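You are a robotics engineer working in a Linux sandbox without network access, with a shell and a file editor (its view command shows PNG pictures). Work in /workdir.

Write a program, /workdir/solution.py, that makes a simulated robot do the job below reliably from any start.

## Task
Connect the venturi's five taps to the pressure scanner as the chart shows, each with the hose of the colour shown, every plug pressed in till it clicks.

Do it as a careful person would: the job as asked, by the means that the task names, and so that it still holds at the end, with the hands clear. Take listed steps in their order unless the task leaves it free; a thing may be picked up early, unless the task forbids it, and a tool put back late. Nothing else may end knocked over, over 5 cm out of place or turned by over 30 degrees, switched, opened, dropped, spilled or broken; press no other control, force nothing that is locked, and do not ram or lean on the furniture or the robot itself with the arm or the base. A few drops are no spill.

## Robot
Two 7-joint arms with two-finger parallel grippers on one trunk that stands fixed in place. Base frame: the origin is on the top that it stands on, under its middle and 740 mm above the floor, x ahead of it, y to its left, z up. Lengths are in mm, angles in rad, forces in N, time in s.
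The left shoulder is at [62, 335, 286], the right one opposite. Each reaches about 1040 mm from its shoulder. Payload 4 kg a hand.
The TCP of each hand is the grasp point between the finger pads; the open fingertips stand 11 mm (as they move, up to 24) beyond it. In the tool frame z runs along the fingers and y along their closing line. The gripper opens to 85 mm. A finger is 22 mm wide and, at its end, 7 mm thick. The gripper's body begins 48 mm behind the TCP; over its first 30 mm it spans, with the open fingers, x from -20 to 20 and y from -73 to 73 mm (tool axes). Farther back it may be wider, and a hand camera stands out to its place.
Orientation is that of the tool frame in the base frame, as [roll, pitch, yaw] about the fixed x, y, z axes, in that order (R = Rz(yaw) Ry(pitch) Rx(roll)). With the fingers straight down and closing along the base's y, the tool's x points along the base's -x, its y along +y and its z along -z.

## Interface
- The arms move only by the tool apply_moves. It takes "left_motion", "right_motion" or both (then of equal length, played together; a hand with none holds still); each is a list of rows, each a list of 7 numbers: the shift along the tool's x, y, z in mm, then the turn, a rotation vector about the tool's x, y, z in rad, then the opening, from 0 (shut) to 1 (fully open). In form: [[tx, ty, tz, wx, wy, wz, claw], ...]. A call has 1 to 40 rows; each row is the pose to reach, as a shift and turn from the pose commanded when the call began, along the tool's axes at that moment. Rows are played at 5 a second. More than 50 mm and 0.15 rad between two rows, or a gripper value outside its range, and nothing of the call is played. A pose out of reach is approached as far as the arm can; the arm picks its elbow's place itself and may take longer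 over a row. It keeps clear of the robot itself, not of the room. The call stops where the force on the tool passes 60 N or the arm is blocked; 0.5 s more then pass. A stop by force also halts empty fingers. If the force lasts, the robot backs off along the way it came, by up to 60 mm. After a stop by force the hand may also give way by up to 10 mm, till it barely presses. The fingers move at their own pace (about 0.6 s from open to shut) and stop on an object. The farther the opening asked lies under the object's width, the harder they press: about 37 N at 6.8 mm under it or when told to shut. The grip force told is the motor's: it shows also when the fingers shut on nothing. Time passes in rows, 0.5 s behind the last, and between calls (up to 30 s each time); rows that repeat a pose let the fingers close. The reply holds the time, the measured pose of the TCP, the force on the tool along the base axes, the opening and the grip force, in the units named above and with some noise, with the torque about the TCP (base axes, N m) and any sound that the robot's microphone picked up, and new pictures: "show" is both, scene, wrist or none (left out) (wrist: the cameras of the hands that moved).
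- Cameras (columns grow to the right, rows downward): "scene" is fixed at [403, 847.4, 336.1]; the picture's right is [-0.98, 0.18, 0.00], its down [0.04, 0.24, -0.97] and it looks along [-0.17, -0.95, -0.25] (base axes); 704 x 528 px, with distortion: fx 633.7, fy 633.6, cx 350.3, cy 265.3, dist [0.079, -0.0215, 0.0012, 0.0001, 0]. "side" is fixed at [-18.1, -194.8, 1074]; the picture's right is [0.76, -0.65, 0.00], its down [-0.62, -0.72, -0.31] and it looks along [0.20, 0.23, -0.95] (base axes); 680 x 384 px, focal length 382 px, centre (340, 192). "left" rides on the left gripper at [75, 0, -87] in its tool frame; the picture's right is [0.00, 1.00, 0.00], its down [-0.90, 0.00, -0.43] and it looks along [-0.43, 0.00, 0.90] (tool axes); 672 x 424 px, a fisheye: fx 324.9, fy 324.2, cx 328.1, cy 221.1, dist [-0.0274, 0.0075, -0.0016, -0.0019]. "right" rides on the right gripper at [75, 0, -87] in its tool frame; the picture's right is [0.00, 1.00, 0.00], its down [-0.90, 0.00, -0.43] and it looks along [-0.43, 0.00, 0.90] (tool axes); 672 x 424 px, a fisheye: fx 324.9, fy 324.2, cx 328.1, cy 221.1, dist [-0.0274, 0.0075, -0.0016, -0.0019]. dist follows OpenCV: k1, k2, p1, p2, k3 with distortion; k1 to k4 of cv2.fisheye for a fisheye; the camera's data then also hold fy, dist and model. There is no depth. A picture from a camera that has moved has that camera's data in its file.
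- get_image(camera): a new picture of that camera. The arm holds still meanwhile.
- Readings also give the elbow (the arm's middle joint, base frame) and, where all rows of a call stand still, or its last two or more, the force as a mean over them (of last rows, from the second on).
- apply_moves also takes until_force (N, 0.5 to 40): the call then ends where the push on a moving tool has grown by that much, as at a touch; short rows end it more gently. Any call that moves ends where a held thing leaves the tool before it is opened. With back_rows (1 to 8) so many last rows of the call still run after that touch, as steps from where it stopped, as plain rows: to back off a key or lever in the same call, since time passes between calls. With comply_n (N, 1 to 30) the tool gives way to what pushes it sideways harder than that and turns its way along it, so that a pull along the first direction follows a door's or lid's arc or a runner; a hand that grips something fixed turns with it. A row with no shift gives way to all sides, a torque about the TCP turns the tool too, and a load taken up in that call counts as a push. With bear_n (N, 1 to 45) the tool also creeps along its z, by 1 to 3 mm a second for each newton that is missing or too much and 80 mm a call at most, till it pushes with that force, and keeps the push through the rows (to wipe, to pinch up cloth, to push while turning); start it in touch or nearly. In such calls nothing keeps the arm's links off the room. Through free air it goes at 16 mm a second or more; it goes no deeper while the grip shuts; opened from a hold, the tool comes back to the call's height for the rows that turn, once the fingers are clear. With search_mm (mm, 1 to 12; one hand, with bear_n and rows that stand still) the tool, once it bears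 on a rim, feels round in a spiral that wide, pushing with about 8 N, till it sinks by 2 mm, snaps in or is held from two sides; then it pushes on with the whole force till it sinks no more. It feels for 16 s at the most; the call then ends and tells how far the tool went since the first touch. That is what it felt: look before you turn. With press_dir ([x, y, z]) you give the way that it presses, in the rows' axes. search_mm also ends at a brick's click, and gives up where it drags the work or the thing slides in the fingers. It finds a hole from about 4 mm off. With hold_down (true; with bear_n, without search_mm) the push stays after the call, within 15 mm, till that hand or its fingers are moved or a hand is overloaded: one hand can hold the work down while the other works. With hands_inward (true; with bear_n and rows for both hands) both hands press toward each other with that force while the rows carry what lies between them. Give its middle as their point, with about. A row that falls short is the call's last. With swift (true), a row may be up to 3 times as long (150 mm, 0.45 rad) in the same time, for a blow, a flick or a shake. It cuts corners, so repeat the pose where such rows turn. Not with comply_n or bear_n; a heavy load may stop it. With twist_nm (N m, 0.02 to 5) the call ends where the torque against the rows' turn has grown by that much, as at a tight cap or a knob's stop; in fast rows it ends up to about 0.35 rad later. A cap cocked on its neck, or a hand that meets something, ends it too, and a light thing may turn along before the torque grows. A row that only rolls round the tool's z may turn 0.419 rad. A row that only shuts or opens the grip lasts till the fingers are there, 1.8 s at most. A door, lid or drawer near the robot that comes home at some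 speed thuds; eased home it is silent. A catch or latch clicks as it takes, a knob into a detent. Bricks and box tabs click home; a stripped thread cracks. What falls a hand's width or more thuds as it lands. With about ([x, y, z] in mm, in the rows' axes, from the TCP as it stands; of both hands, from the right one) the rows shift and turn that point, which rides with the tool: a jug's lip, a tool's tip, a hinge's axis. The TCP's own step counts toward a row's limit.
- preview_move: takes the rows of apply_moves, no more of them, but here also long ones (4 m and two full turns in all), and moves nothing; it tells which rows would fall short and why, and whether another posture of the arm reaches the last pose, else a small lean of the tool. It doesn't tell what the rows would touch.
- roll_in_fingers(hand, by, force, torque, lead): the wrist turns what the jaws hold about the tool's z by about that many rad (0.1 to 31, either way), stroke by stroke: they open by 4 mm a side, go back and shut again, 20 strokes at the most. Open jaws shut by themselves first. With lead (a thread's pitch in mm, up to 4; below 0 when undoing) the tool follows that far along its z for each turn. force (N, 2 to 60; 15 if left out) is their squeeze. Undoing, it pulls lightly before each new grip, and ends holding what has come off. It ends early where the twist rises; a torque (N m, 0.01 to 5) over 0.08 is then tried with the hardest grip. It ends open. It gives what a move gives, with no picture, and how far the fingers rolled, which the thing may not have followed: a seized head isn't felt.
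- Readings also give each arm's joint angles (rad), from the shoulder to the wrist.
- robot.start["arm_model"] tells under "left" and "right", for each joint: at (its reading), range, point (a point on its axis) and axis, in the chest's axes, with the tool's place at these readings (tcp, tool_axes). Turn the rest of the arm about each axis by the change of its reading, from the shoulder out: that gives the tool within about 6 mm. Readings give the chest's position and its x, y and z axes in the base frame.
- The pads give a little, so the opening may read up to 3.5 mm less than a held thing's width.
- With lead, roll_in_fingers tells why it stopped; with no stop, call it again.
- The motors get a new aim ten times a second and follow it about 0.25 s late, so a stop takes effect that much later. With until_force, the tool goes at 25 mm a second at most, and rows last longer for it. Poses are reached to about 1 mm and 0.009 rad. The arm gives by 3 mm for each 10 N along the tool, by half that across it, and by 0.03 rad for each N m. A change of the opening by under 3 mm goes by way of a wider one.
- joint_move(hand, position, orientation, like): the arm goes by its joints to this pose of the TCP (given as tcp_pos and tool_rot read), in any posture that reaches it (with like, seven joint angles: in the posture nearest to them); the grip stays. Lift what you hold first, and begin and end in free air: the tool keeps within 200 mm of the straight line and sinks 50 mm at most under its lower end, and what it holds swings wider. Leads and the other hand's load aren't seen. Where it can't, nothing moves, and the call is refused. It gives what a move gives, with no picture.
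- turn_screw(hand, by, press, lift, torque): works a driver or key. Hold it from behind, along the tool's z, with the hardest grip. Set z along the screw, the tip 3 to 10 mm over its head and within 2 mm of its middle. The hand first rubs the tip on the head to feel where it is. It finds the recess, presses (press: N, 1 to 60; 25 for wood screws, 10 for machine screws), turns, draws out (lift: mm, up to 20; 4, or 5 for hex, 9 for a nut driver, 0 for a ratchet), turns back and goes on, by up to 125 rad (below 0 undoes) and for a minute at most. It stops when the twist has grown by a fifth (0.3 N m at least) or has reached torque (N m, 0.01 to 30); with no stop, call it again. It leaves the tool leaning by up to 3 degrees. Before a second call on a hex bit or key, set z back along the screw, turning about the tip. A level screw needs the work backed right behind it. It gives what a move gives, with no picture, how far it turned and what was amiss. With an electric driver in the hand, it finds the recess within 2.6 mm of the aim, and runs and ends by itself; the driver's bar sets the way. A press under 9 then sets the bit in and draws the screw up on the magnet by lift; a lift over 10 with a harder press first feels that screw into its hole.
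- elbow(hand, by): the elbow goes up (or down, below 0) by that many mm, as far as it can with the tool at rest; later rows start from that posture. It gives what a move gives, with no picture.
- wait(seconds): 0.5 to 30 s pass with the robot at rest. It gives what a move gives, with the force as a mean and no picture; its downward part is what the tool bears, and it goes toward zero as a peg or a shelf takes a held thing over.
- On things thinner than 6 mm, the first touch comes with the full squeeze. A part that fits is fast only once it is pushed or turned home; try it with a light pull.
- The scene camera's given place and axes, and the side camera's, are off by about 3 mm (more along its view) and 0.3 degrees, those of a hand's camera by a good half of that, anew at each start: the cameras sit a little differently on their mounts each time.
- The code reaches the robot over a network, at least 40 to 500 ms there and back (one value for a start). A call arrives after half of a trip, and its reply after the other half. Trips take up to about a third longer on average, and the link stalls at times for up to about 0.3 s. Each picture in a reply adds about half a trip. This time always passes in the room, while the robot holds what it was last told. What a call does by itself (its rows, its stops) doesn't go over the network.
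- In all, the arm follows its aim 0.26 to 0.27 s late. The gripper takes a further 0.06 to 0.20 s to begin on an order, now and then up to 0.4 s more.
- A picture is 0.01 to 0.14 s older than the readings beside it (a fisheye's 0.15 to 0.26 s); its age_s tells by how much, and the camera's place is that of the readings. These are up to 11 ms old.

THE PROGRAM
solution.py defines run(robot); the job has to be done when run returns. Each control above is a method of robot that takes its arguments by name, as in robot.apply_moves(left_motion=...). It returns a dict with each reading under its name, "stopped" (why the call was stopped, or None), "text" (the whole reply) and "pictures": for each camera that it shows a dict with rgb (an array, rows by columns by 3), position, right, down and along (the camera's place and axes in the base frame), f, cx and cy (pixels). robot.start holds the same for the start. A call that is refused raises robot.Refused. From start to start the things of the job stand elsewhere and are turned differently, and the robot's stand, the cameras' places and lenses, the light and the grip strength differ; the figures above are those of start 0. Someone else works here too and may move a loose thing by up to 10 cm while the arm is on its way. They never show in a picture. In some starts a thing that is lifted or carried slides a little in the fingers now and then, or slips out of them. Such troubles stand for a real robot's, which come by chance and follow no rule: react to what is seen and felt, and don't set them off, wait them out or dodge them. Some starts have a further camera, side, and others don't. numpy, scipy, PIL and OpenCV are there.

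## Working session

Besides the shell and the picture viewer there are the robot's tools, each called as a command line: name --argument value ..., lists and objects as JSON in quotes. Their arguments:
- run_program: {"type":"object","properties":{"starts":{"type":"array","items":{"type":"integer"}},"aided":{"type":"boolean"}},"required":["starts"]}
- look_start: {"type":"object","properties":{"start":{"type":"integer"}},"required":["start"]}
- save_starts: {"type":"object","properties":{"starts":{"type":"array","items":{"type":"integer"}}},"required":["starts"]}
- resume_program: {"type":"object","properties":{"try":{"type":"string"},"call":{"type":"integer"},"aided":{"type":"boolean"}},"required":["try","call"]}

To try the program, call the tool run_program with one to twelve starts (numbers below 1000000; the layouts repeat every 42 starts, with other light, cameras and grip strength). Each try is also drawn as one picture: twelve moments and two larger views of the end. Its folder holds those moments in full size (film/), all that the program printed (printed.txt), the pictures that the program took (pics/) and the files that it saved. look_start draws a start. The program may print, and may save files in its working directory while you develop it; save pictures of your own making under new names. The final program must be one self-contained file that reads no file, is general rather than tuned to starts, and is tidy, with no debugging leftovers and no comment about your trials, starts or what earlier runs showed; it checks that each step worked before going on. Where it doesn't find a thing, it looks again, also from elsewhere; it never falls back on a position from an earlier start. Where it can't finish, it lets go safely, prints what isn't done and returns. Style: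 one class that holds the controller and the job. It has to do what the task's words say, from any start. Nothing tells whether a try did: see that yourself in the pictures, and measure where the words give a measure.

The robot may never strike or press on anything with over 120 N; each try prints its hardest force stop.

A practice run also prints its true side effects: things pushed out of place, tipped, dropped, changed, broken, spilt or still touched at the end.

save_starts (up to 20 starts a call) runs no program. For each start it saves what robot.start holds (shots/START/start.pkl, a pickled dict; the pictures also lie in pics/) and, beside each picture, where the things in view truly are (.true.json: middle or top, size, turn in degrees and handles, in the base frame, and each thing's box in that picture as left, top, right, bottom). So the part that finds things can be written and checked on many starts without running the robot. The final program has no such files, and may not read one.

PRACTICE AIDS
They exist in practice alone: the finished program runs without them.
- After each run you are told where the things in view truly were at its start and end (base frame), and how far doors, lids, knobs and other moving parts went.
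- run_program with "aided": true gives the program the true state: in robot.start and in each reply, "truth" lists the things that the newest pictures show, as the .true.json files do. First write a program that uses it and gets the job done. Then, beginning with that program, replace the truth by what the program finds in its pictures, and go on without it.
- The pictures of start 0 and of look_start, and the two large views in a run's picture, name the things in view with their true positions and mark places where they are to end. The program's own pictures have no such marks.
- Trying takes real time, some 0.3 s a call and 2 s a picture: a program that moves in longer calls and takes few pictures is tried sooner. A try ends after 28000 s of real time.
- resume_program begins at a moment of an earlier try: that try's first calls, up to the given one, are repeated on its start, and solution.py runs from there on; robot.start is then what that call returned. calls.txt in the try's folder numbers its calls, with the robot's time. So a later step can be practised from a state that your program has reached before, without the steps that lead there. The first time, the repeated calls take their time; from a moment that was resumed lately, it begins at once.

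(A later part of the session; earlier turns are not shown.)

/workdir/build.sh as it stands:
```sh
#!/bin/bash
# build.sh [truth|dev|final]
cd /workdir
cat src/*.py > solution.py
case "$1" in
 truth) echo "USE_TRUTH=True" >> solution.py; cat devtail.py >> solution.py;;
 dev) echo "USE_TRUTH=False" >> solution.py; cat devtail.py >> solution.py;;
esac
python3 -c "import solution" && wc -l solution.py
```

```bash
cd /workdir && cat src/f_see.py src/n_plan.py
```

```text
# ---------------------------------------------------------------- finding plugs in pictures

# Half of a plug's outline. Columns: along the axis, aside, toward the camera (if the rear face shows, if the front
# face shows), rounding, outward aside, outward along, and whether the inside is brass.
HALF_OUTLINE = np.array(
    [(s, 7.75, 0.5, 0.5, 0, 1, 0, 0) for s in (-8, -3, 2, 6, 8, 9.5, 11)]
    + [(11.8, 4.3, 4.9, -4.9, 1.2, 0.1, 1, 0), (11.8, 5.7, 3.2, -3.2, 1.2, 0.25, 0.97, 0),
       (11.8, 6.5, 1.2, -1.2, 1.2, 0.75, 0.65, 0), (-10.8, 4.6, -2.7, 2.7, 2.2, 0.3, -0.95, 0),
       (-10.8, 4.9, -1, 1, 2.2, 0.8, -0.6, 0)]
    + [(13, a, 6.7, 2.6, 0, 0, 1 - 2 * brass, brass) for a in (0.6, 1.8) for brass in (0, 1)]
    + [(-13, a, 3.4, 5.9, 0, 0, 2 * brass - 1, brass) for a in (0.8, 2.2) for brass in (0, 1)]
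    + [(s, 2.95, 0, 0, 0, 1, 0, 1) for s in (17.5, 19, 20.5, 22)]
    + [(22.9, 0.5, 0, 0, 2.4, 0.1, 1, 1), (22.8, 0.6, 0, 0, 2.4, 0.45, 0.9, 1), (22.6, 0.6, 0, 0, 2.4, 0.8, 0.6, 1),
       (-16.5, 3.6, 0, 0, 0, 1, 0, 1)])
OUTLINE = np.vstack([HALF_OUTLINE, HALF_OUTLINE * [1, -1, 1, 1, 1, -1, 1, 1]])
BRASS = (0.75, 0.56, 0.18)
BENCH_GLOW = np.float32([1.025, 1.0, 0.95])  # the tint that the bench throws on what is held above it
WHITE_BLOOM = 0.65  # pixels


def ramp(value, low, high):
    return np.clip((value - low) / (high - low), 0, 1).astype(np.float32)


def likeness_to(rgb, hue):
    """How much each pixel has this hue, from 0 to 1."""
    if np.ptp(hue) == 0:
        return ramp(saturation(rgb), 0.22, 0.1) * ramp(rgb[..., 1], 25, 60)
    chroma = (rgb - rgb.mean(-1, keepdims=True)) / (rgb.max(-1, keepdims=True) + 10)
    wanted = (hue - np.mean(hue)) / max(hue)
    return ramp((chroma @ unit(wanted) - 1.5 * length(across(chroma, unit(wanted)))) / length(wanted), 0.2, 0.65)


def tinted(view, colour, from_above=False):
    """The view with layers: red, green, blue, the likeness to the hose's colour and the likeness to brass.

    From above, white counts only where it is brighter than its surroundings. A white body seems larger by its bloom.
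    """
    light = BENCH_GLOW if colour == "white" and not from_above else 1
    layers = np.dstack([view.rgb, likeness_to(view.rgb / light, HUES[colour]), likeness_to(view.rgb, BRASS)])
    if colour == "white" and from_above:
        blue = view.rgb[..., 2].clip(0, 255)
        layers[..., 3] *= ramp(blue / (cv2.medianBlur(blue.astype(np.uint8), 121) + 1.0), 1.06, 1.2)
    return Record(**vars(view), layers=layers, bloom=WHITE_BLOOM * (colour == "white") * (1 - OUTLINE[:, 7]))


def outline(view, centres, axes):
    """Pixels on the outlines of plugs, and the steps in the picture that lead 1 mm outward from them."""
    centre, axis = centres[:, None], axes[:, None]
    sight = unit(view.place - centre)
    side = unit(np.cross(axis, sight))
    along, aside, from_rear, from_front, rounding, out_aside, out_along = OUTLINE.T[:7, :, None]
    toward = np.where(dot(sight, axis)[..., None] < 0, from_rear, from_front)
    outward = out_aside * side + out_along * unit(across(axis, sight))
    points = centre + along * axis + aside * side + toward * np.cross(side, axis) + rounding * outward
    pixels = project(view, points)
    return pixels, project(view, points + outward) - pixels


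def edge_evidence(view, pixels, steps):
    """How much each outline pixel looks like the edge of the plug's body or of its brass, judged a step each way."""
    inner, outer = sample(view.layers, pixels - steps), sample(view.layers, pixels + steps)
    inside, outside = (np.where(OUTLINE[:, 7], x[..., 4], x[..., 3]) for x in (inner, outer))
    change = inner[..., :3] - outer[..., :3]
    contrast = (length(change) + 2 * np.ptp(change, axis=-1)) / (length(inner[..., :3] + outer[..., :3]) + 60)
    return inside * (1 - 0.5 * outside) * contrast / (contrast + 0.08)


def hose_behind(view, centre, axis):
    """1 if the hose leaves a plug at its rear and not at its tip, -1 if it is the other way round."""
    aside = np.outer(np.arange(-6, 7), unit(np.cross(axis, view.place - centre)))
    rear, tip = (sample(view.layers, project(view, centre + s * axis + aside))[:, 3].max() for s in (-31, 31))
    return rear - tip


def refine_plug(view, plug, prior):
    """Moves a plug till its outline lies on the edges in the picture.

    The prior is a plug with basis (two directions across its axis, then the axis, as rows) and spread (in mm along
    these three, then in rad toward the first two).
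    """
    def posed(x):
        tilts = turn(np.cross(prior.axis, x[:, 3:] @ prior.basis[:2]))
        return prior.centre + x[:, :3] @ prior.basis, apply(tilts, prior.axis)

    tilt = unit(across(plug.axis, prior.axis)) * np.radians(angle(plug.axis, prior.axis))
    x = np.r_[prior.basis @ (plug.centre - prior.centre), prior.basis[:2] @ tilt]
    shares = np.linspace(-1, 1, 25)[:, None]
    for reach in (3.0, 2.2, 1.5, 1.0, 0.7, 0.7):
        pixels, steps = outline(view, *posed(x + 1e-3 * np.eye(6, 5, -1)))
        normals, scale = unit(steps[0]), length(steps[0]).mean()
        offsets = shares * max(reach * scale, 1.5)
        line = pixels[0] + offsets[..., None] * normals
        evidence = edge_evidence(view, line, normals * max(0.7 * scale, 1.5))
        change = sample(view.rgb, line + 0.8 * normals) - sample(view.rgb, line - 0.8 * normals)
        strength = (length(change) + 2 * np.ptp(change, axis=-1)) ** 2 * ndimage.maximum_filter1d(evidence, 7, 0)
        best = (strength ** 0.3 * evidence * (1 - 0.5 * shares ** 2)).argmax(0)
        peak = strength ** 2 * (np.abs(offsets - offsets[best, 0]) < 1.5) + 1e-9
        misses = (peak * offsets).sum(0) / peak.sum(0) - view.bloom
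        rows = dot(pixels[1:] - pixels[0], normals).T / 1e-3
        step = np.zeros(5)
        for _ in range(4):
            trust = 3 * evidence.max(0) ** 2 / (1 + ((misses - rows @ step) / reach) ** 2)
            step = np.linalg.solve((rows.T * trust) @ rows + np.diag(prior.spread ** -2.0),
                                   rows.T @ (trust * misses) - x / prior.spread ** 2)
        x = x + step
    centre, axis = (part[0] for part in posed(x[None]))
    return Record(centre=centre, axis=axis, score=evidence[12].mean() + 0.1 * hose_behind(view, centre, axis))


def prior_for(plug, across_first, spread):
    return Record(centre=plug.centre, axis=plug.axis, basis=frame(plug.axis, across_first).T, spread=np.array(spread))


def likely_plugs(view, centres, axes, count):
    """Of all centres, each with all axes, the few that look most like a plug and lie apart."""
    centres = centres[sample(cv2.blur(view.layers[..., 3], (5, 5)), project(view, centres)) > 0.45]
    if not len(centres):
        return []
    centres, axes = centres.repeat(len(axes), 0), np.tile(axes, (len(centres), 1))
    line = centres[:, None] + np.array([-8, 8, -17, 19, 22])[:, None] * axes[:, None]
    spine = sample(view.layers[..., 3:], project(view, line))
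    keep = np.argsort(-spine[:, :2, 0].min(1) * (0.5 + spine[:, 2:, 1].sum(1)))[:6000]
    centres, axes = centres[keep], axes[keep]
    pixels, steps = outline(view, centres, axes)
    scores = edge_evidence(view, pixels, 2 * steps).mean(1)
    found = []
    while len(found) < count and scores.max() > 0:
        k = scores.argmax()
        found.append(Record(centre=centres[k], axis=axes[k]))
        scores[(length(centres - centres[k]) < 12) & (axes @ axes[k] > 0)] = 0
    return found


def best_plug(plugs, least=0.42):
    return max((p for p in plugs if p.score > least), key=lambda p: p.score, default=None)


def lying_plugs(view, colour):
    """The hose's plugs that are seen lying on the bench."""
    view = tinted(view, colour, from_above=True)
    grid = level_grid(np.arange(-100, 720, 2.5), np.arange(-520, 520, 2.5), BODY_RADIUS).reshape(-1, 3)
    grid = grid[(sample(view.open, project(view, grid)) == 1) & (angle(view.place - grid, UP) < 45)]
    guesses = likely_plugs(view, grid, heading(np.arange(0, 360, 12.0)), 6)
    plugs = [refine_plug(view, g, prior_for(g, UP, [0.5, 5, 5, 0.02, 0.3])) for g in guesses]
    found = []
    while len(found) < 2 and best_plug(plugs):
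        found.append(best_plug(plugs))
        plugs = [p for p in plugs if length(p.centre - found[-1].centre) > 15]
    return found


def tube_pieces(view, colour, plug):
    """Pieces of the tube, 10 mm apart, traced from a plug that lies on the bench.

    Each is given like a plug, and tells whether it is bare or something lies across it.
    """
    likeness = tinted(view, colour, from_above=True).layers[..., 3]
    place, way, pieces = plug.centre - 22 * plug.axis, bearing(-plug.axis), []
    for behind in range(27, 150, 10):
        ways, core = way + np.arange(-35, 36, 5.0), place - (BODY_RADIUS - TUBE_RADIUS) * UP
        ahead = core + np.arange(4, 21, 2)[:, None, None] * heading(ways)
        scores = sample(likeness, project(view, ahead)).mean(0)
        if scores.max() < 0.15:
            break
        way = np.average(ways, weights=scores ** 8)
        strip = core + level_grid(np.arange(4, 14), np.arange(-6, 7), 0) @ frame(UP, heading(way)).T
        bare = sample(likeness, project(view, strip)).max(1).min() > 0.05
        pieces.append(Record(centre=place + 5 * heading(way), axis=-heading(way), behind=behind, bare=bare))
        place = place + 10 * heading(way)
    return pieces


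def vacancy(view, colour, socket):
    """Above zero as far as a socket looks empty, below zero as far as a plug of this colour seems to stand in it."""
    span = np.arange(-30, 31) * 0.5
    bore = socket_likeness(view, level_grid(socket[0] + span, socket[1] + span, socket[2]), 0.5)[27:34, 27:34].max()
    body = socket + level_grid([6, 11, 16, 21], [-5.5, 0, 5.5], 0) @ frame((view.place - socket) * [1, 1, 0], UP).T
    coloured = likeness_to(sample(view.rgb, project(view, body)), HUES[colour]).mean()
    return bore - (0.16 if colour == "white" else 0.08 + 0.2 * coloured)


def plug_near(view, colour, plug):
    """A closer fit of a plug that lies about where it was seen."""
    view = tinted(view, colour, from_above=True)
    span = np.arange(-16, 17, 2.0)
    centres = level_grid(span, span, 0).reshape(-1, 3) + plug.centre
    axes = apply(turn(np.outer(np.arange(-0.4, 0.41, 0.1), UP)), plug.axis)
    return best_plug(refine_plug(view, g, prior_for(g, UP, [1, 5, 5, 0.03, 0.3]))
                     for g in likely_plugs(view, centres, axes, 1))


def hanging_plug(view, colour, guess, reach):
    """The plug that hangs from the other hand, within reach (mm) of the guess."""
    def can_hang(centres):
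        below = view.tools[OTHER[view.hand]][0] - centres
        return (length(below) < 270) & (below[..., 2] > 70)

    view, eye = tinted(view, colour), view.place
    sight, distance = frame(guess.centre - eye, UP), length(guess.centre - eye)
    span = np.arange(-reach, reach + 1, 2.5)
    depths = np.exp(np.arange(-reach, reach + 1, 0.06 * distance) / distance)
    centres = eye + (depths[:, None, None, None] * level_grid(span, span, distance)).reshape(-1, 3) @ sight.T
    axes = unit(guess.axis + np.outer([-0.3, -0.15, 0, 0.15, 0.3], sight[:, 1]))
    guesses = likely_plugs(view, np.vstack([guess.centre, centres[can_hang(centres)]]), axes, 5)
    plugs = [refine_plug(view, g, prior_for(g, sight[:, 2], [30, 10, 10, 0.2, 0.3])) for g in guesses]
    return best_plug((p for p in plugs if can_hang(p.centre)), 0.42 if colour == "white" else 0.53)


def held_plug(view, colour, guess):
    """The grip that a hand has on its plug, seen by its own camera."""
    view, pose = tinted(view, colour), view.tools[view.hand]
    expected, sideways = out_of_tool(guess, pose), pose[1][:, 1]
    span = np.arange(-15, 16, 1.5)
    centres = expected.centre + level_grid(span, span, 0).reshape(-1, 3) @ frame(sideways, expected.axis).T
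    axes = apply(turn(np.outer(np.arange(-0.4, 0.41, 0.1), sideways)), expected.axis)
    prior = prior_for(expected, sideways, [0.7, 5, 8, 0.02, 0.3])
    plug = best_plug(refine_plug(view, g, prior) for g in [expected] + likely_plugs(view, centres, axes, 1))
    return plug and Record(**vars(into_tool(plug, pose)), score=plug.score)


def clutter(view, middle):
    """Points of the bench top round the middle on which something lies."""
    span = np.arange(-100, 101)
    grid = level_grid(middle[0] + span, middle[1] + span, middle[2])
    pixels = project(view, grid)
    rgb, seen = sample(view.rgb, pixels), sample(view.open, pixels) == 1
    bench = cv2.medianBlur(np.where(seen[..., None], rgb, np.median(rgb[seen], 0)).clip(1, 255).astype(np.uint8), 61)
    relative = cv2.GaussianBlur(rgb / bench, (0, 0), 1)
    whiter = relative[..., 2] > np.maximum(1.2, 1.07 * relative[..., 0])
    return grid[seen & ((saturation(150 * relative) > 0.18) | whiter)]


def handholds(view, colour, plug):
    """Where the hose can be taken at a plug on the bench: the plug itself, then pieces of the tube, also askew.

    Each tells how far behind the plug it is, the opening with which the fingers fit between it and its neighbours,
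    whether another hose lies across the tube near it, and a cost.
    """
    neighbours, pieces, found = clutter(view, plug.centre - 60 * plug.axis), tube_pieces(view, colour, plug), []
    for part, behind, skew in [(plug, 0, 0)] + [(p, p.behind, skew) for p in pieces[1:] for skew in (0, -30, 30)]:
        offsets, axis = neighbours - part.centre, turn(np.radians(skew) * UP) @ part.axis
        local = offsets[np.abs(offsets @ np.cross(UP, part.axis)) > (9.5 if behind else 13.5)] @ frame(UP, axis)
        free = np.abs(local[(local[:, 0] > (-14 if behind else -24)) & (local[:, 0] < 14), 1]).min(initial=50.0)
        cost = 25 * shortfall(free - 8, 20) + 30 * shortfall(plug.score, 0.75) + abs(skew) / 10
        cost += 3.5 + abs(behind - 47) / 20 + 5 * (behind > NEAR_END) if behind else 0
        found.append(Record(centre=part.centre, axis=axis, plug=plug, behind=behind, index=len(found), cost=cost,
                            crossed=not all(p.bare for p in pieces if p.behind < behind + 80),
                            opening=np.clip(2 * (free - 11), 30 if skew else 25, 30 if behind else 40)))
    return found

    # ------------------------------------------------ planning

    def strain(self, hand, q, width):
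        """The cost of postures near a joint's end, a straight wrist or an obstacle; infinite where they won't do."""
        room, gap = joint_room(self.arms[hand], q), self.clearance(hand, q, width)
        cost = 4 * (shortfall(room, 0.45) + shortfall(gap, 25) + shortfall(np.abs(q[:, 5]), 2 * WRIST_BEND))
        return np.where((room < 0.08) | (gap < 2), np.inf, cost)

    def rehearse(self, hand, q, goal, steps, width=20.0):
        """Follows straight moves from postures q to goal poses: the postures (n, steps, 7) and each move's cost."""
        arm = self.arms[hand]
        start = forward(arm, q)[:2]
        trail, cost = [], np.zeros(len(q))
        for share in np.linspace(0, 1, steps + 1)[1:]:
            before = q
            q = follow(arm, q, *between(start, goal, share - 0.5 / steps), rounds=1)[0]
            q, miss = follow(arm, q, *between(start, goal, share))
            smooth = (miss < 2) & (np.abs(q - before).max(1) < 0.8)
            cost = np.maximum(cost, np.where(smooth, self.strain(hand, q, width), np.inf))
            trail.append(q)
        return np.stack(trail, 1), cost

    def crowding(self, spheres, colour):
        """The cost of hands for coming near the plugs and the arch of a connected hose."""
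        plugs = np.vstack([plug_spheres(seated_plug(s)) for s in self.sockets[colour]])
        return (8 * shortfall(sphere_gaps(spheres, plugs).min(-1), 10)
                + 2 * shortfall(sphere_gaps(spheres, arch_spheres(*self.sockets[colour])).min(-1), 15))

    def seatings(self, hand, socket, other, grip):
        """The ways in which a hand can bring a plug down into a socket while its hose leads to the other."""
        leans = np.arange(0, 360, 15.0)
        place, axes = holding_pose(socket + BODY_HALF * UP, -UP, heading(leans), grip)
        q, owner = postures(self.arms[hand], place, axes, (-35, 0, 35))
        raised = place[owner] + (CARRY_HEIGHT - BODY_HALF - socket[2]) * UP, axes[owner]
        trail, cost = self.rehearse(hand, q, raised, 2)
        cost = np.maximum(cost, self.strain(hand, q, 30.0)) + snag_cost(leans[owner], socket, other)
        good = np.isfinite(cost)
        return Record(lean=leans[owner][good], raised=trail[good, -1], cost=cost[good],
                      spheres=arm_spheres(self.arms[hand], q[good], 30.0))

    def choose_order(self):
        """The order of the hoses that leaves the hands the most room beside those already connected."""
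        table = {}
        for colour, ends in self.sockets.items():
            for pair in (ends, ends[::-1]):
                ways = [self.seatings(h, *p, planned_grip(PICK_SLANT, True)) for h, p in zip(HANDS, (pair, pair[::-1]))]
                keep = [cheapest_of_each(w.lean, w.cost) for w in ways]
                left, right = (w.spheres[k] for w, k in zip(ways, keep))
                if not len(left) or not len(right):
                    continue
                base = (ways[0].cost[keep[0], None] + ways[1].cost[keep[1]]
                        + 20 * shortfall([sphere_gaps(right, a).min(1) for a in left], 50))
                extra = {c: self.crowding(left, c)[:, None] + self.crowding(right, c) for c in COLOURS if c != colour}
                for before in itertools.chain(*(itertools.combinations(extra, n) for n in range(5))):
                    key = colour, frozenset(before)
                    table[key] = min(table.get(key, 1e3), (base + sum(extra[c] for c in before)).min())
        return min(itertools.permutations(COLOURS),
                   key=lambda order: sum(table.get((c, frozenset(order[:i])), 1e3) ** 2 for i, c in enumerate(order)))

    def carries(self, hand, socket, other, grip, meeting):
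        """The moves from each meeting pose to a socket, rehearsed backward."""
        ways = self.seatings(hand, socket, other, grip)
        cost = ways.cost + sum(self.crowding(ways.spheres, c) for c in self.done)
        best = cheapest_of_each(ways.lean + np.sign(ways.raised[:, 5]), cost)[:12]
        way, pose = (a.ravel() for a in np.meshgrid(best, np.arange(len(meeting[0]))))
        swing = (bearing(meeting[1][pose, :, 0]) - ways.lean[way] + 180) % 360 - 180
        way, pose, swing = (a[np.abs(swing) < 110] for a in (way, pose, swing))
        trail, moving = self.rehearse(hand, ways.raised[way], (meeting[0][pose], meeting[1][pose]), 6)
        total = cost[way] + moving + (swing / 120) ** 2
        good = np.isfinite(total)
        return Record(pose=pose[good], lean=ways.lean[way][good], swing=swing[good], cost=total[good],
                      trail=np.concatenate([ways.raised[way, None], trail], 1)[good])

    def stays(self, hand, meeting):
        """Like carries, for a hand that only comes to the meeting poses."""
        q, pose = postures(self.arms[hand], *meeting, (0,))
        cost = self.strain(hand, q, 30.0)
        good = np.isfinite(cost)
        return Record(pose=pose[good], lean=np.zeros(good.sum()), swing=np.zeros(good.sum()), cost=cost[good],
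                      trail=q[good, None].repeat(7, 1))

    def plan_meeting(self, colour, holder, held, hanging):
        """Where the free hand takes the plug that hangs like this from the other, and how both go on from there."""
        taker, grip = OTHER[holder], planned_grip(AIR_SLANT, False)
        spots = np.array([[x, y, CARRY_HEIGHT] for x, y in ((240, -110), (330, -140), (400, -90), (300, -40),
                                                            (220, 20), (340, 60), (280, 170))])
        spot, yaw = (a.ravel() for a in np.meshgrid(np.arange(len(spots)), np.arange(0, 360, 24.0)))
        upright = frame(-UP, heading(yaw))
        poses = {holder: (spots[spot] - upright @ hanging.centre, upright),
                 taker: holding_pose(spots[spot], -UP, heading(yaw), grip)}
        over_rig = sum(box_distance(p * [1, 1, 0], self.rig_box) < 40 for p in (poses[holder][0], spots[spot]))
        dislike = 0.7 * over_rig + self.random.uniform(0, min(self.setbacks, 3), len(spot))
        plans = []
        for first, second in itertools.permutations(self.sockets[colour]):
            if grip_is_good(held):
                a = self.carries(holder, first, second, sagged(held), poses[holder])
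                b = self.carries(taker, second, first, sagged(grip), poses[taker])
            else:
                a, b = self.stays(holder, poses[holder]), self.stays(taker, poses[taker])
            backed = standoff((poses[taker][0][b.pose], poses[taker][1][b.pose]), 110)
            waiting, extra = self.rehearse(taker, b.trail[:, -1], backed, 2, 60.0)
            own = [a.cost + dislike[a.pose] + 0.15 * length(a.trail[:, -1] - self.joints(holder)),
                   b.cost + extra + 0.05 * length(waiting[:, -1] - self.joints(taker))]
            i, j = np.nonzero(spot[a.pose][:, None] == spot[b.pose])
            chord = (poses[taker][0][b.pose[j]] - poses[holder][0][a.pose[i]]) * [1, 1, 0]
            facing = angle(chord, heading(yaw[b.pose[j]]))
            cost = own[0][i] + own[1][j] + np.where(facing < 100, ((facing - 45) / 45) ** 2, np.inf)
            cost += tilt_cost((upright @ hanging.axis)[a.pose[i]], yaw[b.pose[j]])
            if grip_is_good(held):
                veer = (bearing(chord) - bearing(second - first) + 180) % 360 - 180
                cost += (veer / 90) ** 2 + ((a.swing[i] + b.swing[j] - 2 * veer) / 100) ** 2
            for k in np.argsort(cost)[:500]:
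                if not cost[k] < min([p.cost for p in plans], default=np.inf):
                    break
                mine = arm_spheres(self.arms[holder], a.trail[i[k], [0, 1, 2, 3, 4, 5, 6, 6]], 20.0)
                theirs = arm_spheres(self.arms[taker], np.vstack([b.trail[j[k]], waiting[j[k], -1]]), 40.0)
                gap = min(sphere_gaps(m, t).min() for m, t in zip(mine, theirs))
                if gap > 20:
                    plans.append(Record(cost=cost[k] + 10 * shortfall(gap, 70), socket={holder: first, taker: second},
                                        lean={holder: a.lean[i[k]], taker: b.lean[j[k]]}, yaw=yaw[b.pose[j[k]]],
                                        start={holder: a.trail[i[k], -1:], taker: waiting[j[k], -1:]},
                                        spot=spots[spot[b.pose[j[k]]]]))
        return min(plans, key=lambda p: p.cost, default=None)

    def rate_grips(self, colour):
        """For each hand and slant, the cost of going on from that grip; an awkward one needs a change of hands."""
        costs = {}
        for hand, slant in itertools.product(HANDS, GOOD_SLANTS):
            grip = planned_grip(slant, True)
            meeting = self.plan_meeting(colour, hand, grip, likely_hanging(grip))
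            costs[hand, slant] = (min(meeting.cost, 20) if meeting else 25) + abs(slant - PICK_SLANT) / 4
        costs.update({(h, slant): 4.5 + costs[OTHER[h], AIR_SLANT] for h in HANDS for slant in AWKWARD_SLANTS})
        return {key: cost - min(costs.values()) for key, cost in costs.items()}

    def plan_carries(self, meeting, detour):
        """The leans, near the meeting's, with which both hands can go to their sockets after a shift by the detour."""
        ways = {}
        for hand in HANDS:
            change = np.arange(-45, 46, 7.5)
            leans, socket = meeting.lean[hand] + change, meeting.socket[hand]
            place, axes = holding_pose(socket + BODY_HALF * UP, -UP, heading(leans), self.held[hand])
            raised = place + (CARRY_HEIGHT - BODY_HALF - socket[2]) * UP, axes
            aside, shifting = self.rehearse(hand, self.joints(hand), (self.aim[hand][0] + detour, self.aim[hand][1]), 2)
            over, carrying = self.rehearse(hand, aside[:, -1].repeat(len(leans), 0), raised, 6)
            down, seating = self.rehearse(hand, over[:, -1], (place, axes), 2, 30.0)
            spheres = np.stack([arm_spheres(self.arms[hand], q, 30.0) for q in np.hstack([over, down])])
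            cost = (carrying + seating + (change / 40) ** 2 + snag_cost(leans, socket, meeting.socket[OTHER[hand]])
                    + sum(self.crowding(spheres[:, -1], c) for c in self.done) + (shifting + 2 if any(detour) else 0))
            ways[hand] = [Record(lean=leans[k], cost=cost[k], spheres=spheres[k]) for k in np.argsort(cost)[:6]]
        plans = []
        for left, right in itertools.product(*ways.values()):
            gap = min(sphere_gaps(a, b).min() for a, b in zip(left.spheres, right.spheres))
            if gap > 10 and np.isfinite(left.cost + right.cost):
                plans.append(Record(cost=left.cost + right.cost + 10 * shortfall(gap, 70), detour=detour,
                                    lean={"left": left.lean, "right": right.lean}))
        return plans

    def plan_pick(self, holds):
        """The best way for either hand to take the hose by one of these handholds."""
        plans = []
        for hold, hand in itertools.product(sorted(holds, key=lambda h: h.cost), HANDS):
            if any(p.costs.min() < hold.cost for p in plans):
                continue
            lying = is_lying(hold)
            slants = (90, -90) if hold.behind else GOOD_SLANTS + AWKWARD_SLANTS if lying else GOOD_SLANTS
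            leans = [UP] if lying else heading(np.arange(0, 360, 30.0))
            ways = [(planned_grip(slant, lying), lean) for slant in slants for lean in leans]
            place, axes = map(np.array, zip(*(holding_pose(hold.centre, hold.axis, lean, g) for g, lean in ways)))
            q, way = postures(self.arms[hand], place, axes)
            if not len(q):
                continue
            trail, cost = self.rehearse(hand, q, (place[way] + 280 * UP, axes[way]), 4, hold.opening)
            spheres = arm_spheres(self.arms[hand], q, hold.opening)
            onward = np.repeat([self.grip_costs[hand, slant] for slant in slants], len(leans))
            cost += (self.strain(hand, q, hold.opening) + hold.cost + onward[way] + (q[:, 5] < 0)
                     + 0.1 * length(q - self.joints(hand)) + sum(self.crowding(spheres, c) for c in self.done)
                     + 20 * shortfall(self.room_gaps(spheres[:, :12]).min(1) + 3, 5)
                     + np.where((spheres[:, 12:, 2] - spheres[:, 12:, 3]).min(1) < 5, np.inf, 0))
            for k in set(way[np.isfinite(cost)]):
                mine = (way == k) & np.isfinite(cost)
                plans.append(Record(hold=hold, hand=hand, grip=ways[k][0], lean=ways[k][1],
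                                    above=trail[mine, 1], costs=cost[mine]))
        return min(plans, key=lambda p: p.costs.min(), default=None)

    def plan_draw(self, hand, axis):
        """The corners of a low, clear way for the hand, as near as can be to the way that its plug points."""
        place, axes = self.aim[hand]
        for distance, change in itertools.product((110, 70), (0, -30, 30, -60, 60, -90, 90)):
            draw = distance * heading(bearing(axis) + change)
            poses = [(place + DRAW_HEIGHT * UP + share * draw, axes) for share in (0.5, 1)]
            spheres = np.vstack([np.vstack([hand_spheres(*pose, self.width(hand)),
                                            plug_spheres(out_of_tool(self.held[hand], pose))]) for pose in poses])
            clear = self.room_gaps(spheres).min() > 20 and not any(self.crowding(spheres, c) for c in self.done)
            if clear and self.rehearse(hand, self.joints(hand), poses[1], 3)[1][0] < 3:
                return [DRAW_HEIGHT * UP, DRAW_HEIGHT * UP + draw]
        return []
```

```bash
cd /workdir && cat vw.py res.py && python3 vw.py 029_start29 2 900 246 255 && sed -n 225,260p runs/029_start29/calls.txt | cut -c1-150; cat src/a_head.py src/e_grip.py
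```

```text
from dev import *
# vw.py run cols width n1 n2 ...
d,cols,w=sys.argv[1],int(sys.argv[2]),int(sys.argv[3]); ns=list(map(int,sys.argv[4:]))
cv2.imwrite('tmp/a.png',mont([u8(load(d,n).rgb)[...,::-1] for n in ns],cols,w,ns))
# res.py RUNDIRNAME CALL 'code' : builds solution.py that restores the job's state and runs code (j = job)
import sys,pickle,base64,os,subprocess,textwrap
d,n,code=sys.argv[1],int(sys.argv[2]),sys.argv[3]
subprocess.run(['./build.sh','dev'])
state={}
if os.path.exists(f'runs/{d}/state.pkl'):
    with open(f'runs/{d}/state.pkl','rb') as f:
        while 1:
            try: k,s,r=pickle.load(f)
            except EOFError: break
            if k<=n: state=s
            elif 'aim2' not in state: state['aim2']=s['aim']
    state['aim']=state.pop('aim2',state['aim'])
state['count']=n
open('solution.py','a').write(f'''
def run(robot):
    sys.stdout = open('log.txt', 'w', buffering=1)
    j = HoseJob(robot)
    vars(j).update(pickle.loads(__import__('base64').b64decode({base64.b64encode(pickle.dumps(state))!r})))
    try:
{textwrap.indent(code,' '*8)}
    except Exception: traceback.print_exc(file=sys.stdout)
    print('END', j.done, j.latched, j.reading['clock'], round(time.time() - T0))
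''')
subprocess.run(['python3','-c','import solution'])
225 465.6 s apply_moves
226 467.2 s apply_moves
227 471.8 s apply_moves
228 473.8 s apply_moves
229 475.2 s apply_moves
230 477.7 s joint_move
231 480.2 s joint_move
232 483.1 s joint_move
233 485.8 s joint_move
234 486.8 s wait
235 486.9 s get_image
236 499.4 s joint_move
237 502.4 s joint_move
238 503.5 s wait
239 503.5 s get_image
240 507.7 s joint_move
241 508.7 s wait
242 508.8 s get_image
243 512.4 s joint_move
244 515.0 s joint_move
245 516.0 s wait
246 516.0 s get_image
247 519.3 s joint_move
248 520.3 s wait
249 520.4 s get_image
250 523.1 s joint_move
251 525.2 s joint_move
252 527.6 s joint_move
253 529.7 s joint_move
254 530.7 s wait
255 530.9 s get_image
256 534.1 s joint_move
257 535.2 s wait
258 535.2 s get_image
259 538.0 s joint_move
260 540.4 s joint_move
"""Connects the venturi's five taps to the pressure scanner as the hose chart shows."""
import itertools
from types import SimpleNamespace as Record

import cv2
import numpy as np
from scipy import ndimage
from scipy.optimize import least_squares, linear_sum_assignment
from scipy.sparse.csgraph import dijkstra
from scipy.spatial.transform import Rotation

HANDS = ("left", "right")
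OTHER = {"left": "right", "right": "left"}
COLOURS = ("red", "yellow", "green", "blue", "white")
UP = np.array([0.0, 0.0, 1.0])


# ---------------------------------------------------------------- geometry

def unit(v):
    v = np.asarray(v, float)
    return v / (np.linalg.norm(v, axis=-1, keepdims=True) + 1e-12)


def length(v):
    return np.linalg.norm(v, axis=-1)


def dot(a, b):
    return np.sum(a * b, axis=-1)


def across(v, axis):
    """The part of v that is square to a unit axis."""
    return v - axis * dot(v, axis)[..., None]


def angle(a, b):
    return np.degrees(np.arccos(np.clip(dot(unit(a), unit(b)), -1, 1)))


def heading(degrees):
    a = np.radians(degrees)
    return np.stack([np.cos(a), np.sin(a), np.zeros_like(a)], -1)


def frame(z, x):
    """Axes (as columns) with this z and an x as near as can be to the given one."""
    z = unit(z)
    x = unit(across(np.asarray(x, float), z))
    z = np.broadcast_to(z, x.shape)
    return np.stack([x, np.cross(z, x), z], -1)


def turn(vector):
    vector = np.asarray(vector, float)
    return Rotation.from_rotvec(vector.reshape(-1, 3)).as_matrix().reshape(vector.shape + (3,))


def turn_vector(axes):
    return Rotation.from_matrix(axes).as_rotvec()


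def apply(axes, v):
    return (axes @ np.asarray(v, float)[..., None])[..., 0]


def inverse(axes):
    return np.swapaxes(axes, -1, -2)


def beads(a, b, radius, count):
    """Spheres (x, y, z, r) in a line."""
    return np.c_[np.linspace(a, b, count), np.full(count, radius)]


def box_distance(points, box):
    centre, axes, half = box
    d = np.abs((points - centre) @ axes) - half
    return length(np.maximum(d, 0)) + np.minimum(d.max(-1), 0)


def sphere_gaps(a, b):
    """For each sphere of a (..., 4), the gap to the nearest of the spheres b (n, 4)."""
    p, q = a[..., :3], b[:, :3]
    square = dot(p, p)[..., None] + dot(q, q) - 2 * p @ q.T
    return (np.sqrt(np.maximum(square, 0)) - b[:, 3]).min(-1) - a[..., 3]


def shortfall(value, wanted):
    """0 where the value is as large as wanted, 1 where it is nil."""
    return np.maximum(1 - np.asarray(value) / wanted, 0) ** 2


def between(a, b, share):
    """The pose part of the way from pose a to pose b."""
    return a[0] + share * (b[0] - a[0]), a[1] @ turn(share * turn_vector(inverse(a[1]) @ b[1]))


def bearing(v):
    return np.degrees(np.arctan2(v[..., 1], v[..., 0]))


def cheapest_of_each(kinds, costs):
    """The index of the cheapest entry of each kind, the cheapest first."""
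    order = np.argsort(costs)
    return order[np.sort(np.unique(kinds[order], return_index=True)[1])]


# ---------------------------------------------------------------- plugs and grips
# A plug is a Record with the centre of its coloured body and its axis, which points to its tip.
# A grip is the same, in the tool's frame.

BODY_HALF, BODY_RADIUS, TUBE_RADIUS = 13.0, 8.0, 3.5
PICK_SLANT, AIR_SLANT, SAG = 42, 36, 4  # degrees between the fingers and the plug
GOOD_SLANTS, AWKWARD_SLANTS = (AIR_SLANT, PICK_SLANT, 47), (66, 90, -90, -114)
DRAW_HEIGHT, CARRY_HEIGHT = 40.0, 180.0
NEAR_END = 70.0  # held no farther than this from one plug, the hose lets the other hang within reach


def into_tool(plug, pose):
    return Record(centre=(plug.centre - pose[0]) @ pose[1], axis=plug.axis @ pose[1])


def out_of_tool(grip, pose):
    return Record(centre=pose[0] + pose[1] @ grip.centre, axis=pose[1] @ grip.axis)


def is_lying(plug):
    return abs(plug.axis[2]) < 0.7


def seated_plug(socket):
    """A plug that stands in a socket, with what a hand needs to know to take it."""
    return Record(centre=socket + BODY_HALF * UP, axis=-UP, behind=0, opening=32.0, crossed=False, cost=0.0)


def planned_grip(slant, lying):
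    """The grip with the fingers at this angle to the plug, on the body's rear; a lying plug is held at their corner."""
    s, c = np.sin(np.radians(slant)), np.cos(np.radians(slant))
    axis, under = np.array([s, 0, c]), np.sign(s) * np.array([-c, 0, s])
    corners = np.array([[11.0, 0, 24], [-11.0, 0, 24]])
    along = (corners @ axis).max() + 6 - BODY_HALF if abs(slant) < 55 else (corners @ axis).mean()
    depth = (corners @ under).max() + 1 - BODY_RADIUS if lying else (corners @ under).min() + 2
    return Record(centre=along * axis + depth * under, axis=axis)


def sagged(grip):
    """The grip once the hose has turned the plug a little in the fingers."""
    return Record(centre=grip.centre, axis=turn([0, np.radians(SAG), 0]) @ grip.axis)


def grip_is_good(grip):
    """Whether a plug that is held like this can be pressed home without the fingers landing first."""
    proud = grip.centre @ grip.axis + BODY_HALF - np.array([11, 0, 24]) @ grip.axis
    line = grip.centre + np.outer(np.arange(-12.5, 13), grip.axis)
    held = ((np.abs(line[:, 0]) < 11) & (line[:, 2] < 24)).sum()
    slant = np.degrees(np.arctan2(grip.axis[0], grip.axis[2]))
    return 24 < slant < 55 and proud > 1.5 and held > 5


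def by_tube(grip):
    """Whether the fingers are on the tube, some way from the plug."""
    return abs(grip.centre[0]) > 25


def holding_pose(centre, axis, lean, grip):
    """The tool pose that holds a plug there with this grip, the wrist leaning out of the plug's axis toward lean."""
    axes = frame(axis, lean) @ frame(grip.axis, -UP).T
    return centre - axes @ grip.centre, axes


def snag_cost(leans, socket, other):
    """The cost of leaning so far toward the hose's other socket that the hose can catch behind a knuckle."""
    return 40 * shortfall(angle(heading(leans), other - socket), 200 - 0.68 * length(other - socket))


def plug_spheres(plug):
    return np.array([[*plug.centre + s * plug.axis, r] for s, r in ((21, 4), (7, 9), (0, 9), (-7, 9), (-18, 4))])


def arch_spheres(tap, port):
    """Spheres along the arch that a connected hose makes."""
    t = np.linspace(0, np.pi, 15)[:, None]
    rise = 0.35 * np.sqrt(max(220 ** 2 - length(port - tap) ** 2, 0))
    return np.c_[(tap + port + (tap - port) * np.cos(t)) / 2 + (36 + rise * np.sin(t)) * UP, np.full(15, 4.0)]


def likely_hanging(grip):
    """About how the free plug hangs, in the frame of an upright tool with this grip."""
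    beyond = length(grip.centre[:2]) * by_tube(grip)
    centre = np.array([(0.3 * beyond - 95) * np.sign(grip.axis[0]), 0, 195 - 35 * grip.axis[2] - 0.9 * beyond])
    return Record(centre=centre, axis=UP)


def tilt_cost(axis, yaw):
    """The cost of coming from this side for a hanging plug whose tip points toward the hand or across the fingers."""
    return (np.maximum(dot(axis, heading(yaw)) - 0.05, 0) / 0.1) ** 2 + (dot(axis, heading(yaw + 90)) / 0.35) ** 2


def hanging_spheres(place, axes, grip):
    """Spheres round the hose that hangs from hands at these poses."""
    behind = unit(apply(axes, -grip.axis) * [1, 1, 0])[..., None, :]
    centres = place[..., None, :] + behind * [[60], [90], [95]] - UP * [[20], [100], [180]]
    return np.concatenate([centres, np.full(centres.shape[:-1] + (1,), 50.0)], -1)


def catching_pose(plug, yaw):
    """The grip and the pose of a hand that takes a hanging plug from this side; it ignores a slight tilt."""
    out, side = heading(yaw), heading(yaw + 90)
    grip = planned_grip(AIR_SLANT + np.clip(87 - angle(plug.axis, out), 0, 10), False)
    return grip, holding_pose(plug.centre, plug.axis - side * np.clip(plug.axis @ side, -0.25, 0.25), out, grip)


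def standoff(pose, distance):
    """Where a hand waits before it takes a hanging plug."""
    place, axes = pose
    return place + distance * (unit(axes[..., 0] * [1, 1, 0]) + 0.3 * UP), axes
```

View /workdir/tmp/a.png

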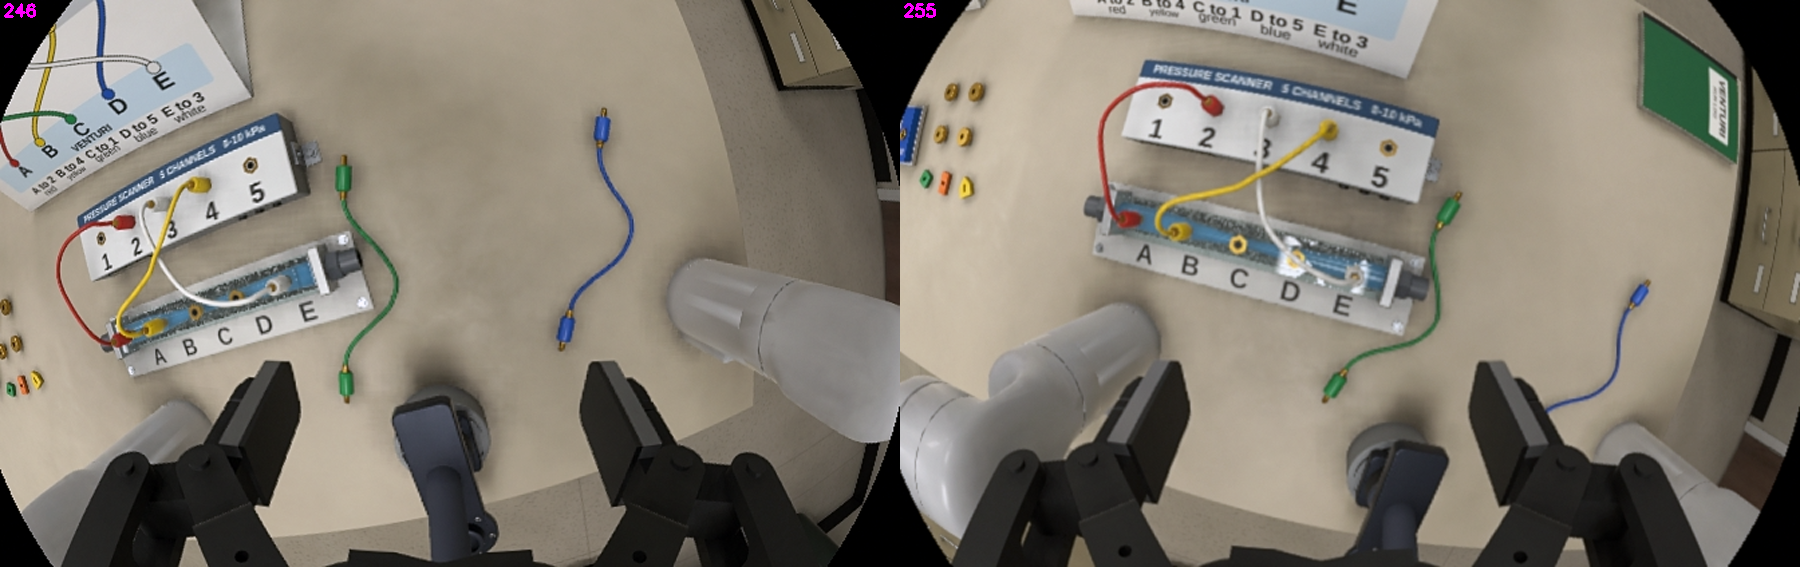

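```bash
cd /workdir && python3 res.py 029_start29 234 'j.connect("green")' && cat devtail.py | head -90
```

```text
1704 solution.py


# ======== DEV
import pickle, sys, time, traceback
np.set_printoptions(precision=2, suppress=True, linewidth=200)
def true_plugs(truth, colour):
    hose = [t for t in truth if t['name'] == colour + ' pressure hose']
    out = []
    for t in truth:
        if t['name'] == colour + ' hose plug' and not any(length(p.raw - t['centre']) < 5 for p in out):
            c = np.array(t['centre'], float)
            if not hose: continue
            k = np.array(hose[0]['corners'], float); k = k[np.abs(length(k - c) - 26).argmin()]
            a = unit(c - k)
            out.append(Record(centre=c - 6 * a, axis=a, raw=c, d=length(k - c), tilt=t.get('tilt'), yaw=t.get('yaw')))
    return out
def nearest_true(views, colour, centre, reach):
    ps = [p for p in true_plugs(sum((v.truth for v in views), []), colour) if length(p.centre - centre) < reach]
    return min(ps, key=lambda p: length(p.centre - centre), default=None)
def fmt(x):
    if isinstance(x, Record): return '{' + ' '.join(f'{k}={fmt(v)}' for k, v in vars(x).items() if k not in ('rgb','open','given','tools','dist','focal','truth','above','start','depth','place','axes','cache','plug') and not (k=='centre' and hasattr(x,'rgb'))) + '}'
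    if isinstance(x, dict): return '{' + ' '.join(f'{k}:{fmt(v)}' for k, v in x.items()) + '}'
    if isinstance(x, (list, tuple)): return '[' + ' '.join(map(fmt, x)) + ']'
    if isinstance(x, (float, np.floating)): return f'{x:.2f}'
    return str(x).replace('\n', '')
def traced(name, f, method):
    def g(*a, **k):
        t = time.process_time()
        if method and name in ('pick', 'take_other_end', 'plug_in', 'press_in', 'withdraw', 'set_down', 'leave_plug', 'check_plugs', 'plugged_sockets', 'let_go'): print('>>', name, fmt(a[1:]))
        r = f(*a, **k)
        if r is not None or not method: print('  =', name, fmt(a[method:])[:260], '->', fmt(r)[:500], f'({time.process_time() - t:.1f}s)')
        if not method and SAVE:
            strip = lambda x: ('view', x.n) if hasattr(x, 'rgb') else [strip(y) for y in x] if isinstance(x, list) else x
            with open('vision.pkl', 'ab') as o: pickle.dump((name, [strip(x) for x in a], r), o)
        return r
    return g
for _n in ('lying_plugs', 'plug_near', 'hanging_plug', 'held_plug', 'read_chart', 'find_rows', 'adjust_rows'):
    if _n in globals(): globals()[_n] = traced(_n, globals()[_n], 0)
for _n in ('pick', 'take_other_end', 'plug_in', 'press_in', 'withdraw', 'set_down', 'leave_plug', 'check_plugs', 'plugged_sockets', 'let_go', 'plan_pick', 'plan_meeting', 'choose_order', 'height_of', 'plan_draw'):
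    if hasattr(HoseJob, _n): setattr(HoseJob, _n, traced(_n, getattr(HoseJob, _n), 1))
_rg = HoseJob.rate_grips
def rate_grips(self, colour):
    import contextlib, io
    with contextlib.redirect_stdout(io.StringIO()): r = _rg(self, colour)
    print('  = rate_grips x ->', [round(float(r[h, s]), 1) for h in HANDS for s in (36, 42, 47, 90)]); return r
HoseJob.rate_grips = rate_grips
_pc = HoseJob.plan_carries
def plan_carries(self, m, d):
    r = _pc(self, m, d); print('  = plan_carry x ->', fmt(min(r, key=lambda p: p.cost, default=None))); return r
HoseJob.plan_carries = plan_carries
_call, _make_view = HoseJob.call, make_view
def call(self, name, **kw):
    if self.reading['clock'] - self.robot.start['clock'] > SIM_CAP or time.time() - T0 > REAL_CAP: raise SystemError('cap')
    try: r = _call(self, name, **kw)
    except self.robot.Refused as e:
        print('REFUSED', name, e, *([self.joints(kw['hand'])[0].tolist(), np.round(kw['like'], 3).tolist(), self.joints(OTHER[kw['hand']])[0].tolist(), kw['hand']] if 'like' in kw else [])); raise
    R = self.reading
    hs = [h for h in HANDS if h + '_motion' in kw or kw.get('hand') == h]
    extra = [l[:200] for l in R['text'].split('\n') if l and not l.startswith(('left_', 'right_', 'chest', 'clock', 'truth', 'left joints', 'right joints', 'stopped'))]
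    self.count = getattr(self, 'count', 0) + 1
    print(f"#{self.count} {R['clock']:.0f}s", name[:5], *[f"{h[0]} {self.pose(h)[0].round(1)} F{np.round(R[h + '_force'])} w{R[h + '_grip_width']:.1f}" + (f" q{self.joints(h)[0]}" if name == 'joint_move' else '') for h in hs], {k: v for k, v in kw.items() if k in ('until_force', 'bear_n')} or '', 'STOP ' + r[:160] if r else '', extra or '')
    if SAVE:
        with open('state.pkl', 'ab') as o: pickle.dump((self.count, {k: v for k, v in vars(self).items() if k not in ('robot', 'reading', 'arms', 'glide')}, {k: v for k, v in R.items() if k not in ('pictures', 'text')}), o)
    return r
HoseJob.call = call
T0 = time.time()
def look(self, hand):
    reply = self.robot.get_image(camera=hand)
    self.listen(reply)
    self.count = getattr(self, 'count', 0) + 1
    args = (reply["pictures"][hand], hand, self.mount_error[hand], self.white[hand], {h: (*self.pose(h), self.width(h)) for h in HANDS}, self.body(OTHER[hand]))
    v = make_view(*args); v.truth = reply.get('truth', []); v.n = self.count
    if SAVE: pickle.dump((args, v.truth), open(f'v{v.n:04d}.pkl', 'wb'))
    return v
HoseJob.look = look
SAVE = True
SIM_CAP, REAL_CAP = 1250, 3400
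def run(robot):
    sys.stdout = open('log.txt', 'w', buffering=1)
    job = HoseJob(robot)
    try: job.run()
    except Exception: traceback.print_exc(file=sys.stdout)
    print('END', job.done, job.latched, job.reading['clock'], round(time.time() - T0))
```

resume_program --try "029_start29" --call 234

```text
start 29: the program ran to its end; ended at 635 s after 79 calls; force stops 0; side effects: none; picture: runs/031_start29/film.png
truly, at the start (base frame, mm): red pressure hose middle [322.0, -180.0, 4.0]; red hose plug middle [205.0, -165.0, 8.0], turned -84.0 degrees; red hose plug middle [432.0, -140.0, 8.0], turned -84.0 degrees; yellow pressure hose middle [164.0, -284.0, 4.0]; yellow hose plug middle [76.0, -208.0, 8.0], turned -118.0 degrees; yellow hose plug middle [278.0, -314.0, 8.0], turned -118.0 degrees; green pressure hose middle [175.0, 28.0, 4.0]; green hose plug middle [74.0, 87.0, 8.0], turned -107.0 degrees; green hose plug middle [292.0, 20.0, 8.0], turned -107.0 degrees; blue pressure hose middle [160.0, -228.0, 4.0]; blue hose plug middle [69.0, -155.0, 8.0], turned -115.0 degrees; blue hose plug middle [274.0, -253.0, 8.0], turned -115.0 degrees; white pressure hose middle [362.0, -79.0, 4.0]; white hose plug middle [256.0, -29.0, 8.0], turned -102.0 degrees; white hose plug middle [479.0, -77.0, 8.0], turned -102.0 degrees; venturi logbook middle [578.0, -290.0, 7.0], turned -177.0 degrees
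truly, at the end (base frame, mm): red pressure hose middle [281.0, 315.0, 95.0]; red hose plug middle [325.0, 265.0, 55.0], turned 31.0 degrees; red hose plug middle [205.0, 320.0, 57.0], turned 16.0 degrees; yellow pressure hose middle [260.0, 212.0, 103.0]; yellow hose plug middle [205.0, 265.0, 57.0], turned 48.0 degrees; yellow hose plug middle [325.0, 155.0, 55.0], turned -125.0 degrees; green pressure hose middle [265.0, 267.0, 102.0]; green hose plug middle [325.0, 320.0, 55.0], turned -102.0 degrees; green hose plug middle [205.0, 210.0, 58.0], turned 90.0 degrees; blue pressure hose middle [160.0, -228.0, 4.0]; blue hose plug middle [69.0, -155.0, 8.0], turned -115.0 degrees; blue hose plug middle [274.0, -253.0, 8.0], turned -115.0 degrees; white pressure hose middle [248.0, 168.0, 101.0]; white hose plug middle [325.0, 210.0, 55.0], turned 164.0 degrees; white hose plug middle [205.0, 100.0, 57.0], turned 155.0 degrees; hose chart middle [519.0, 302.0, 133.0], turned -93.0 degrees
```

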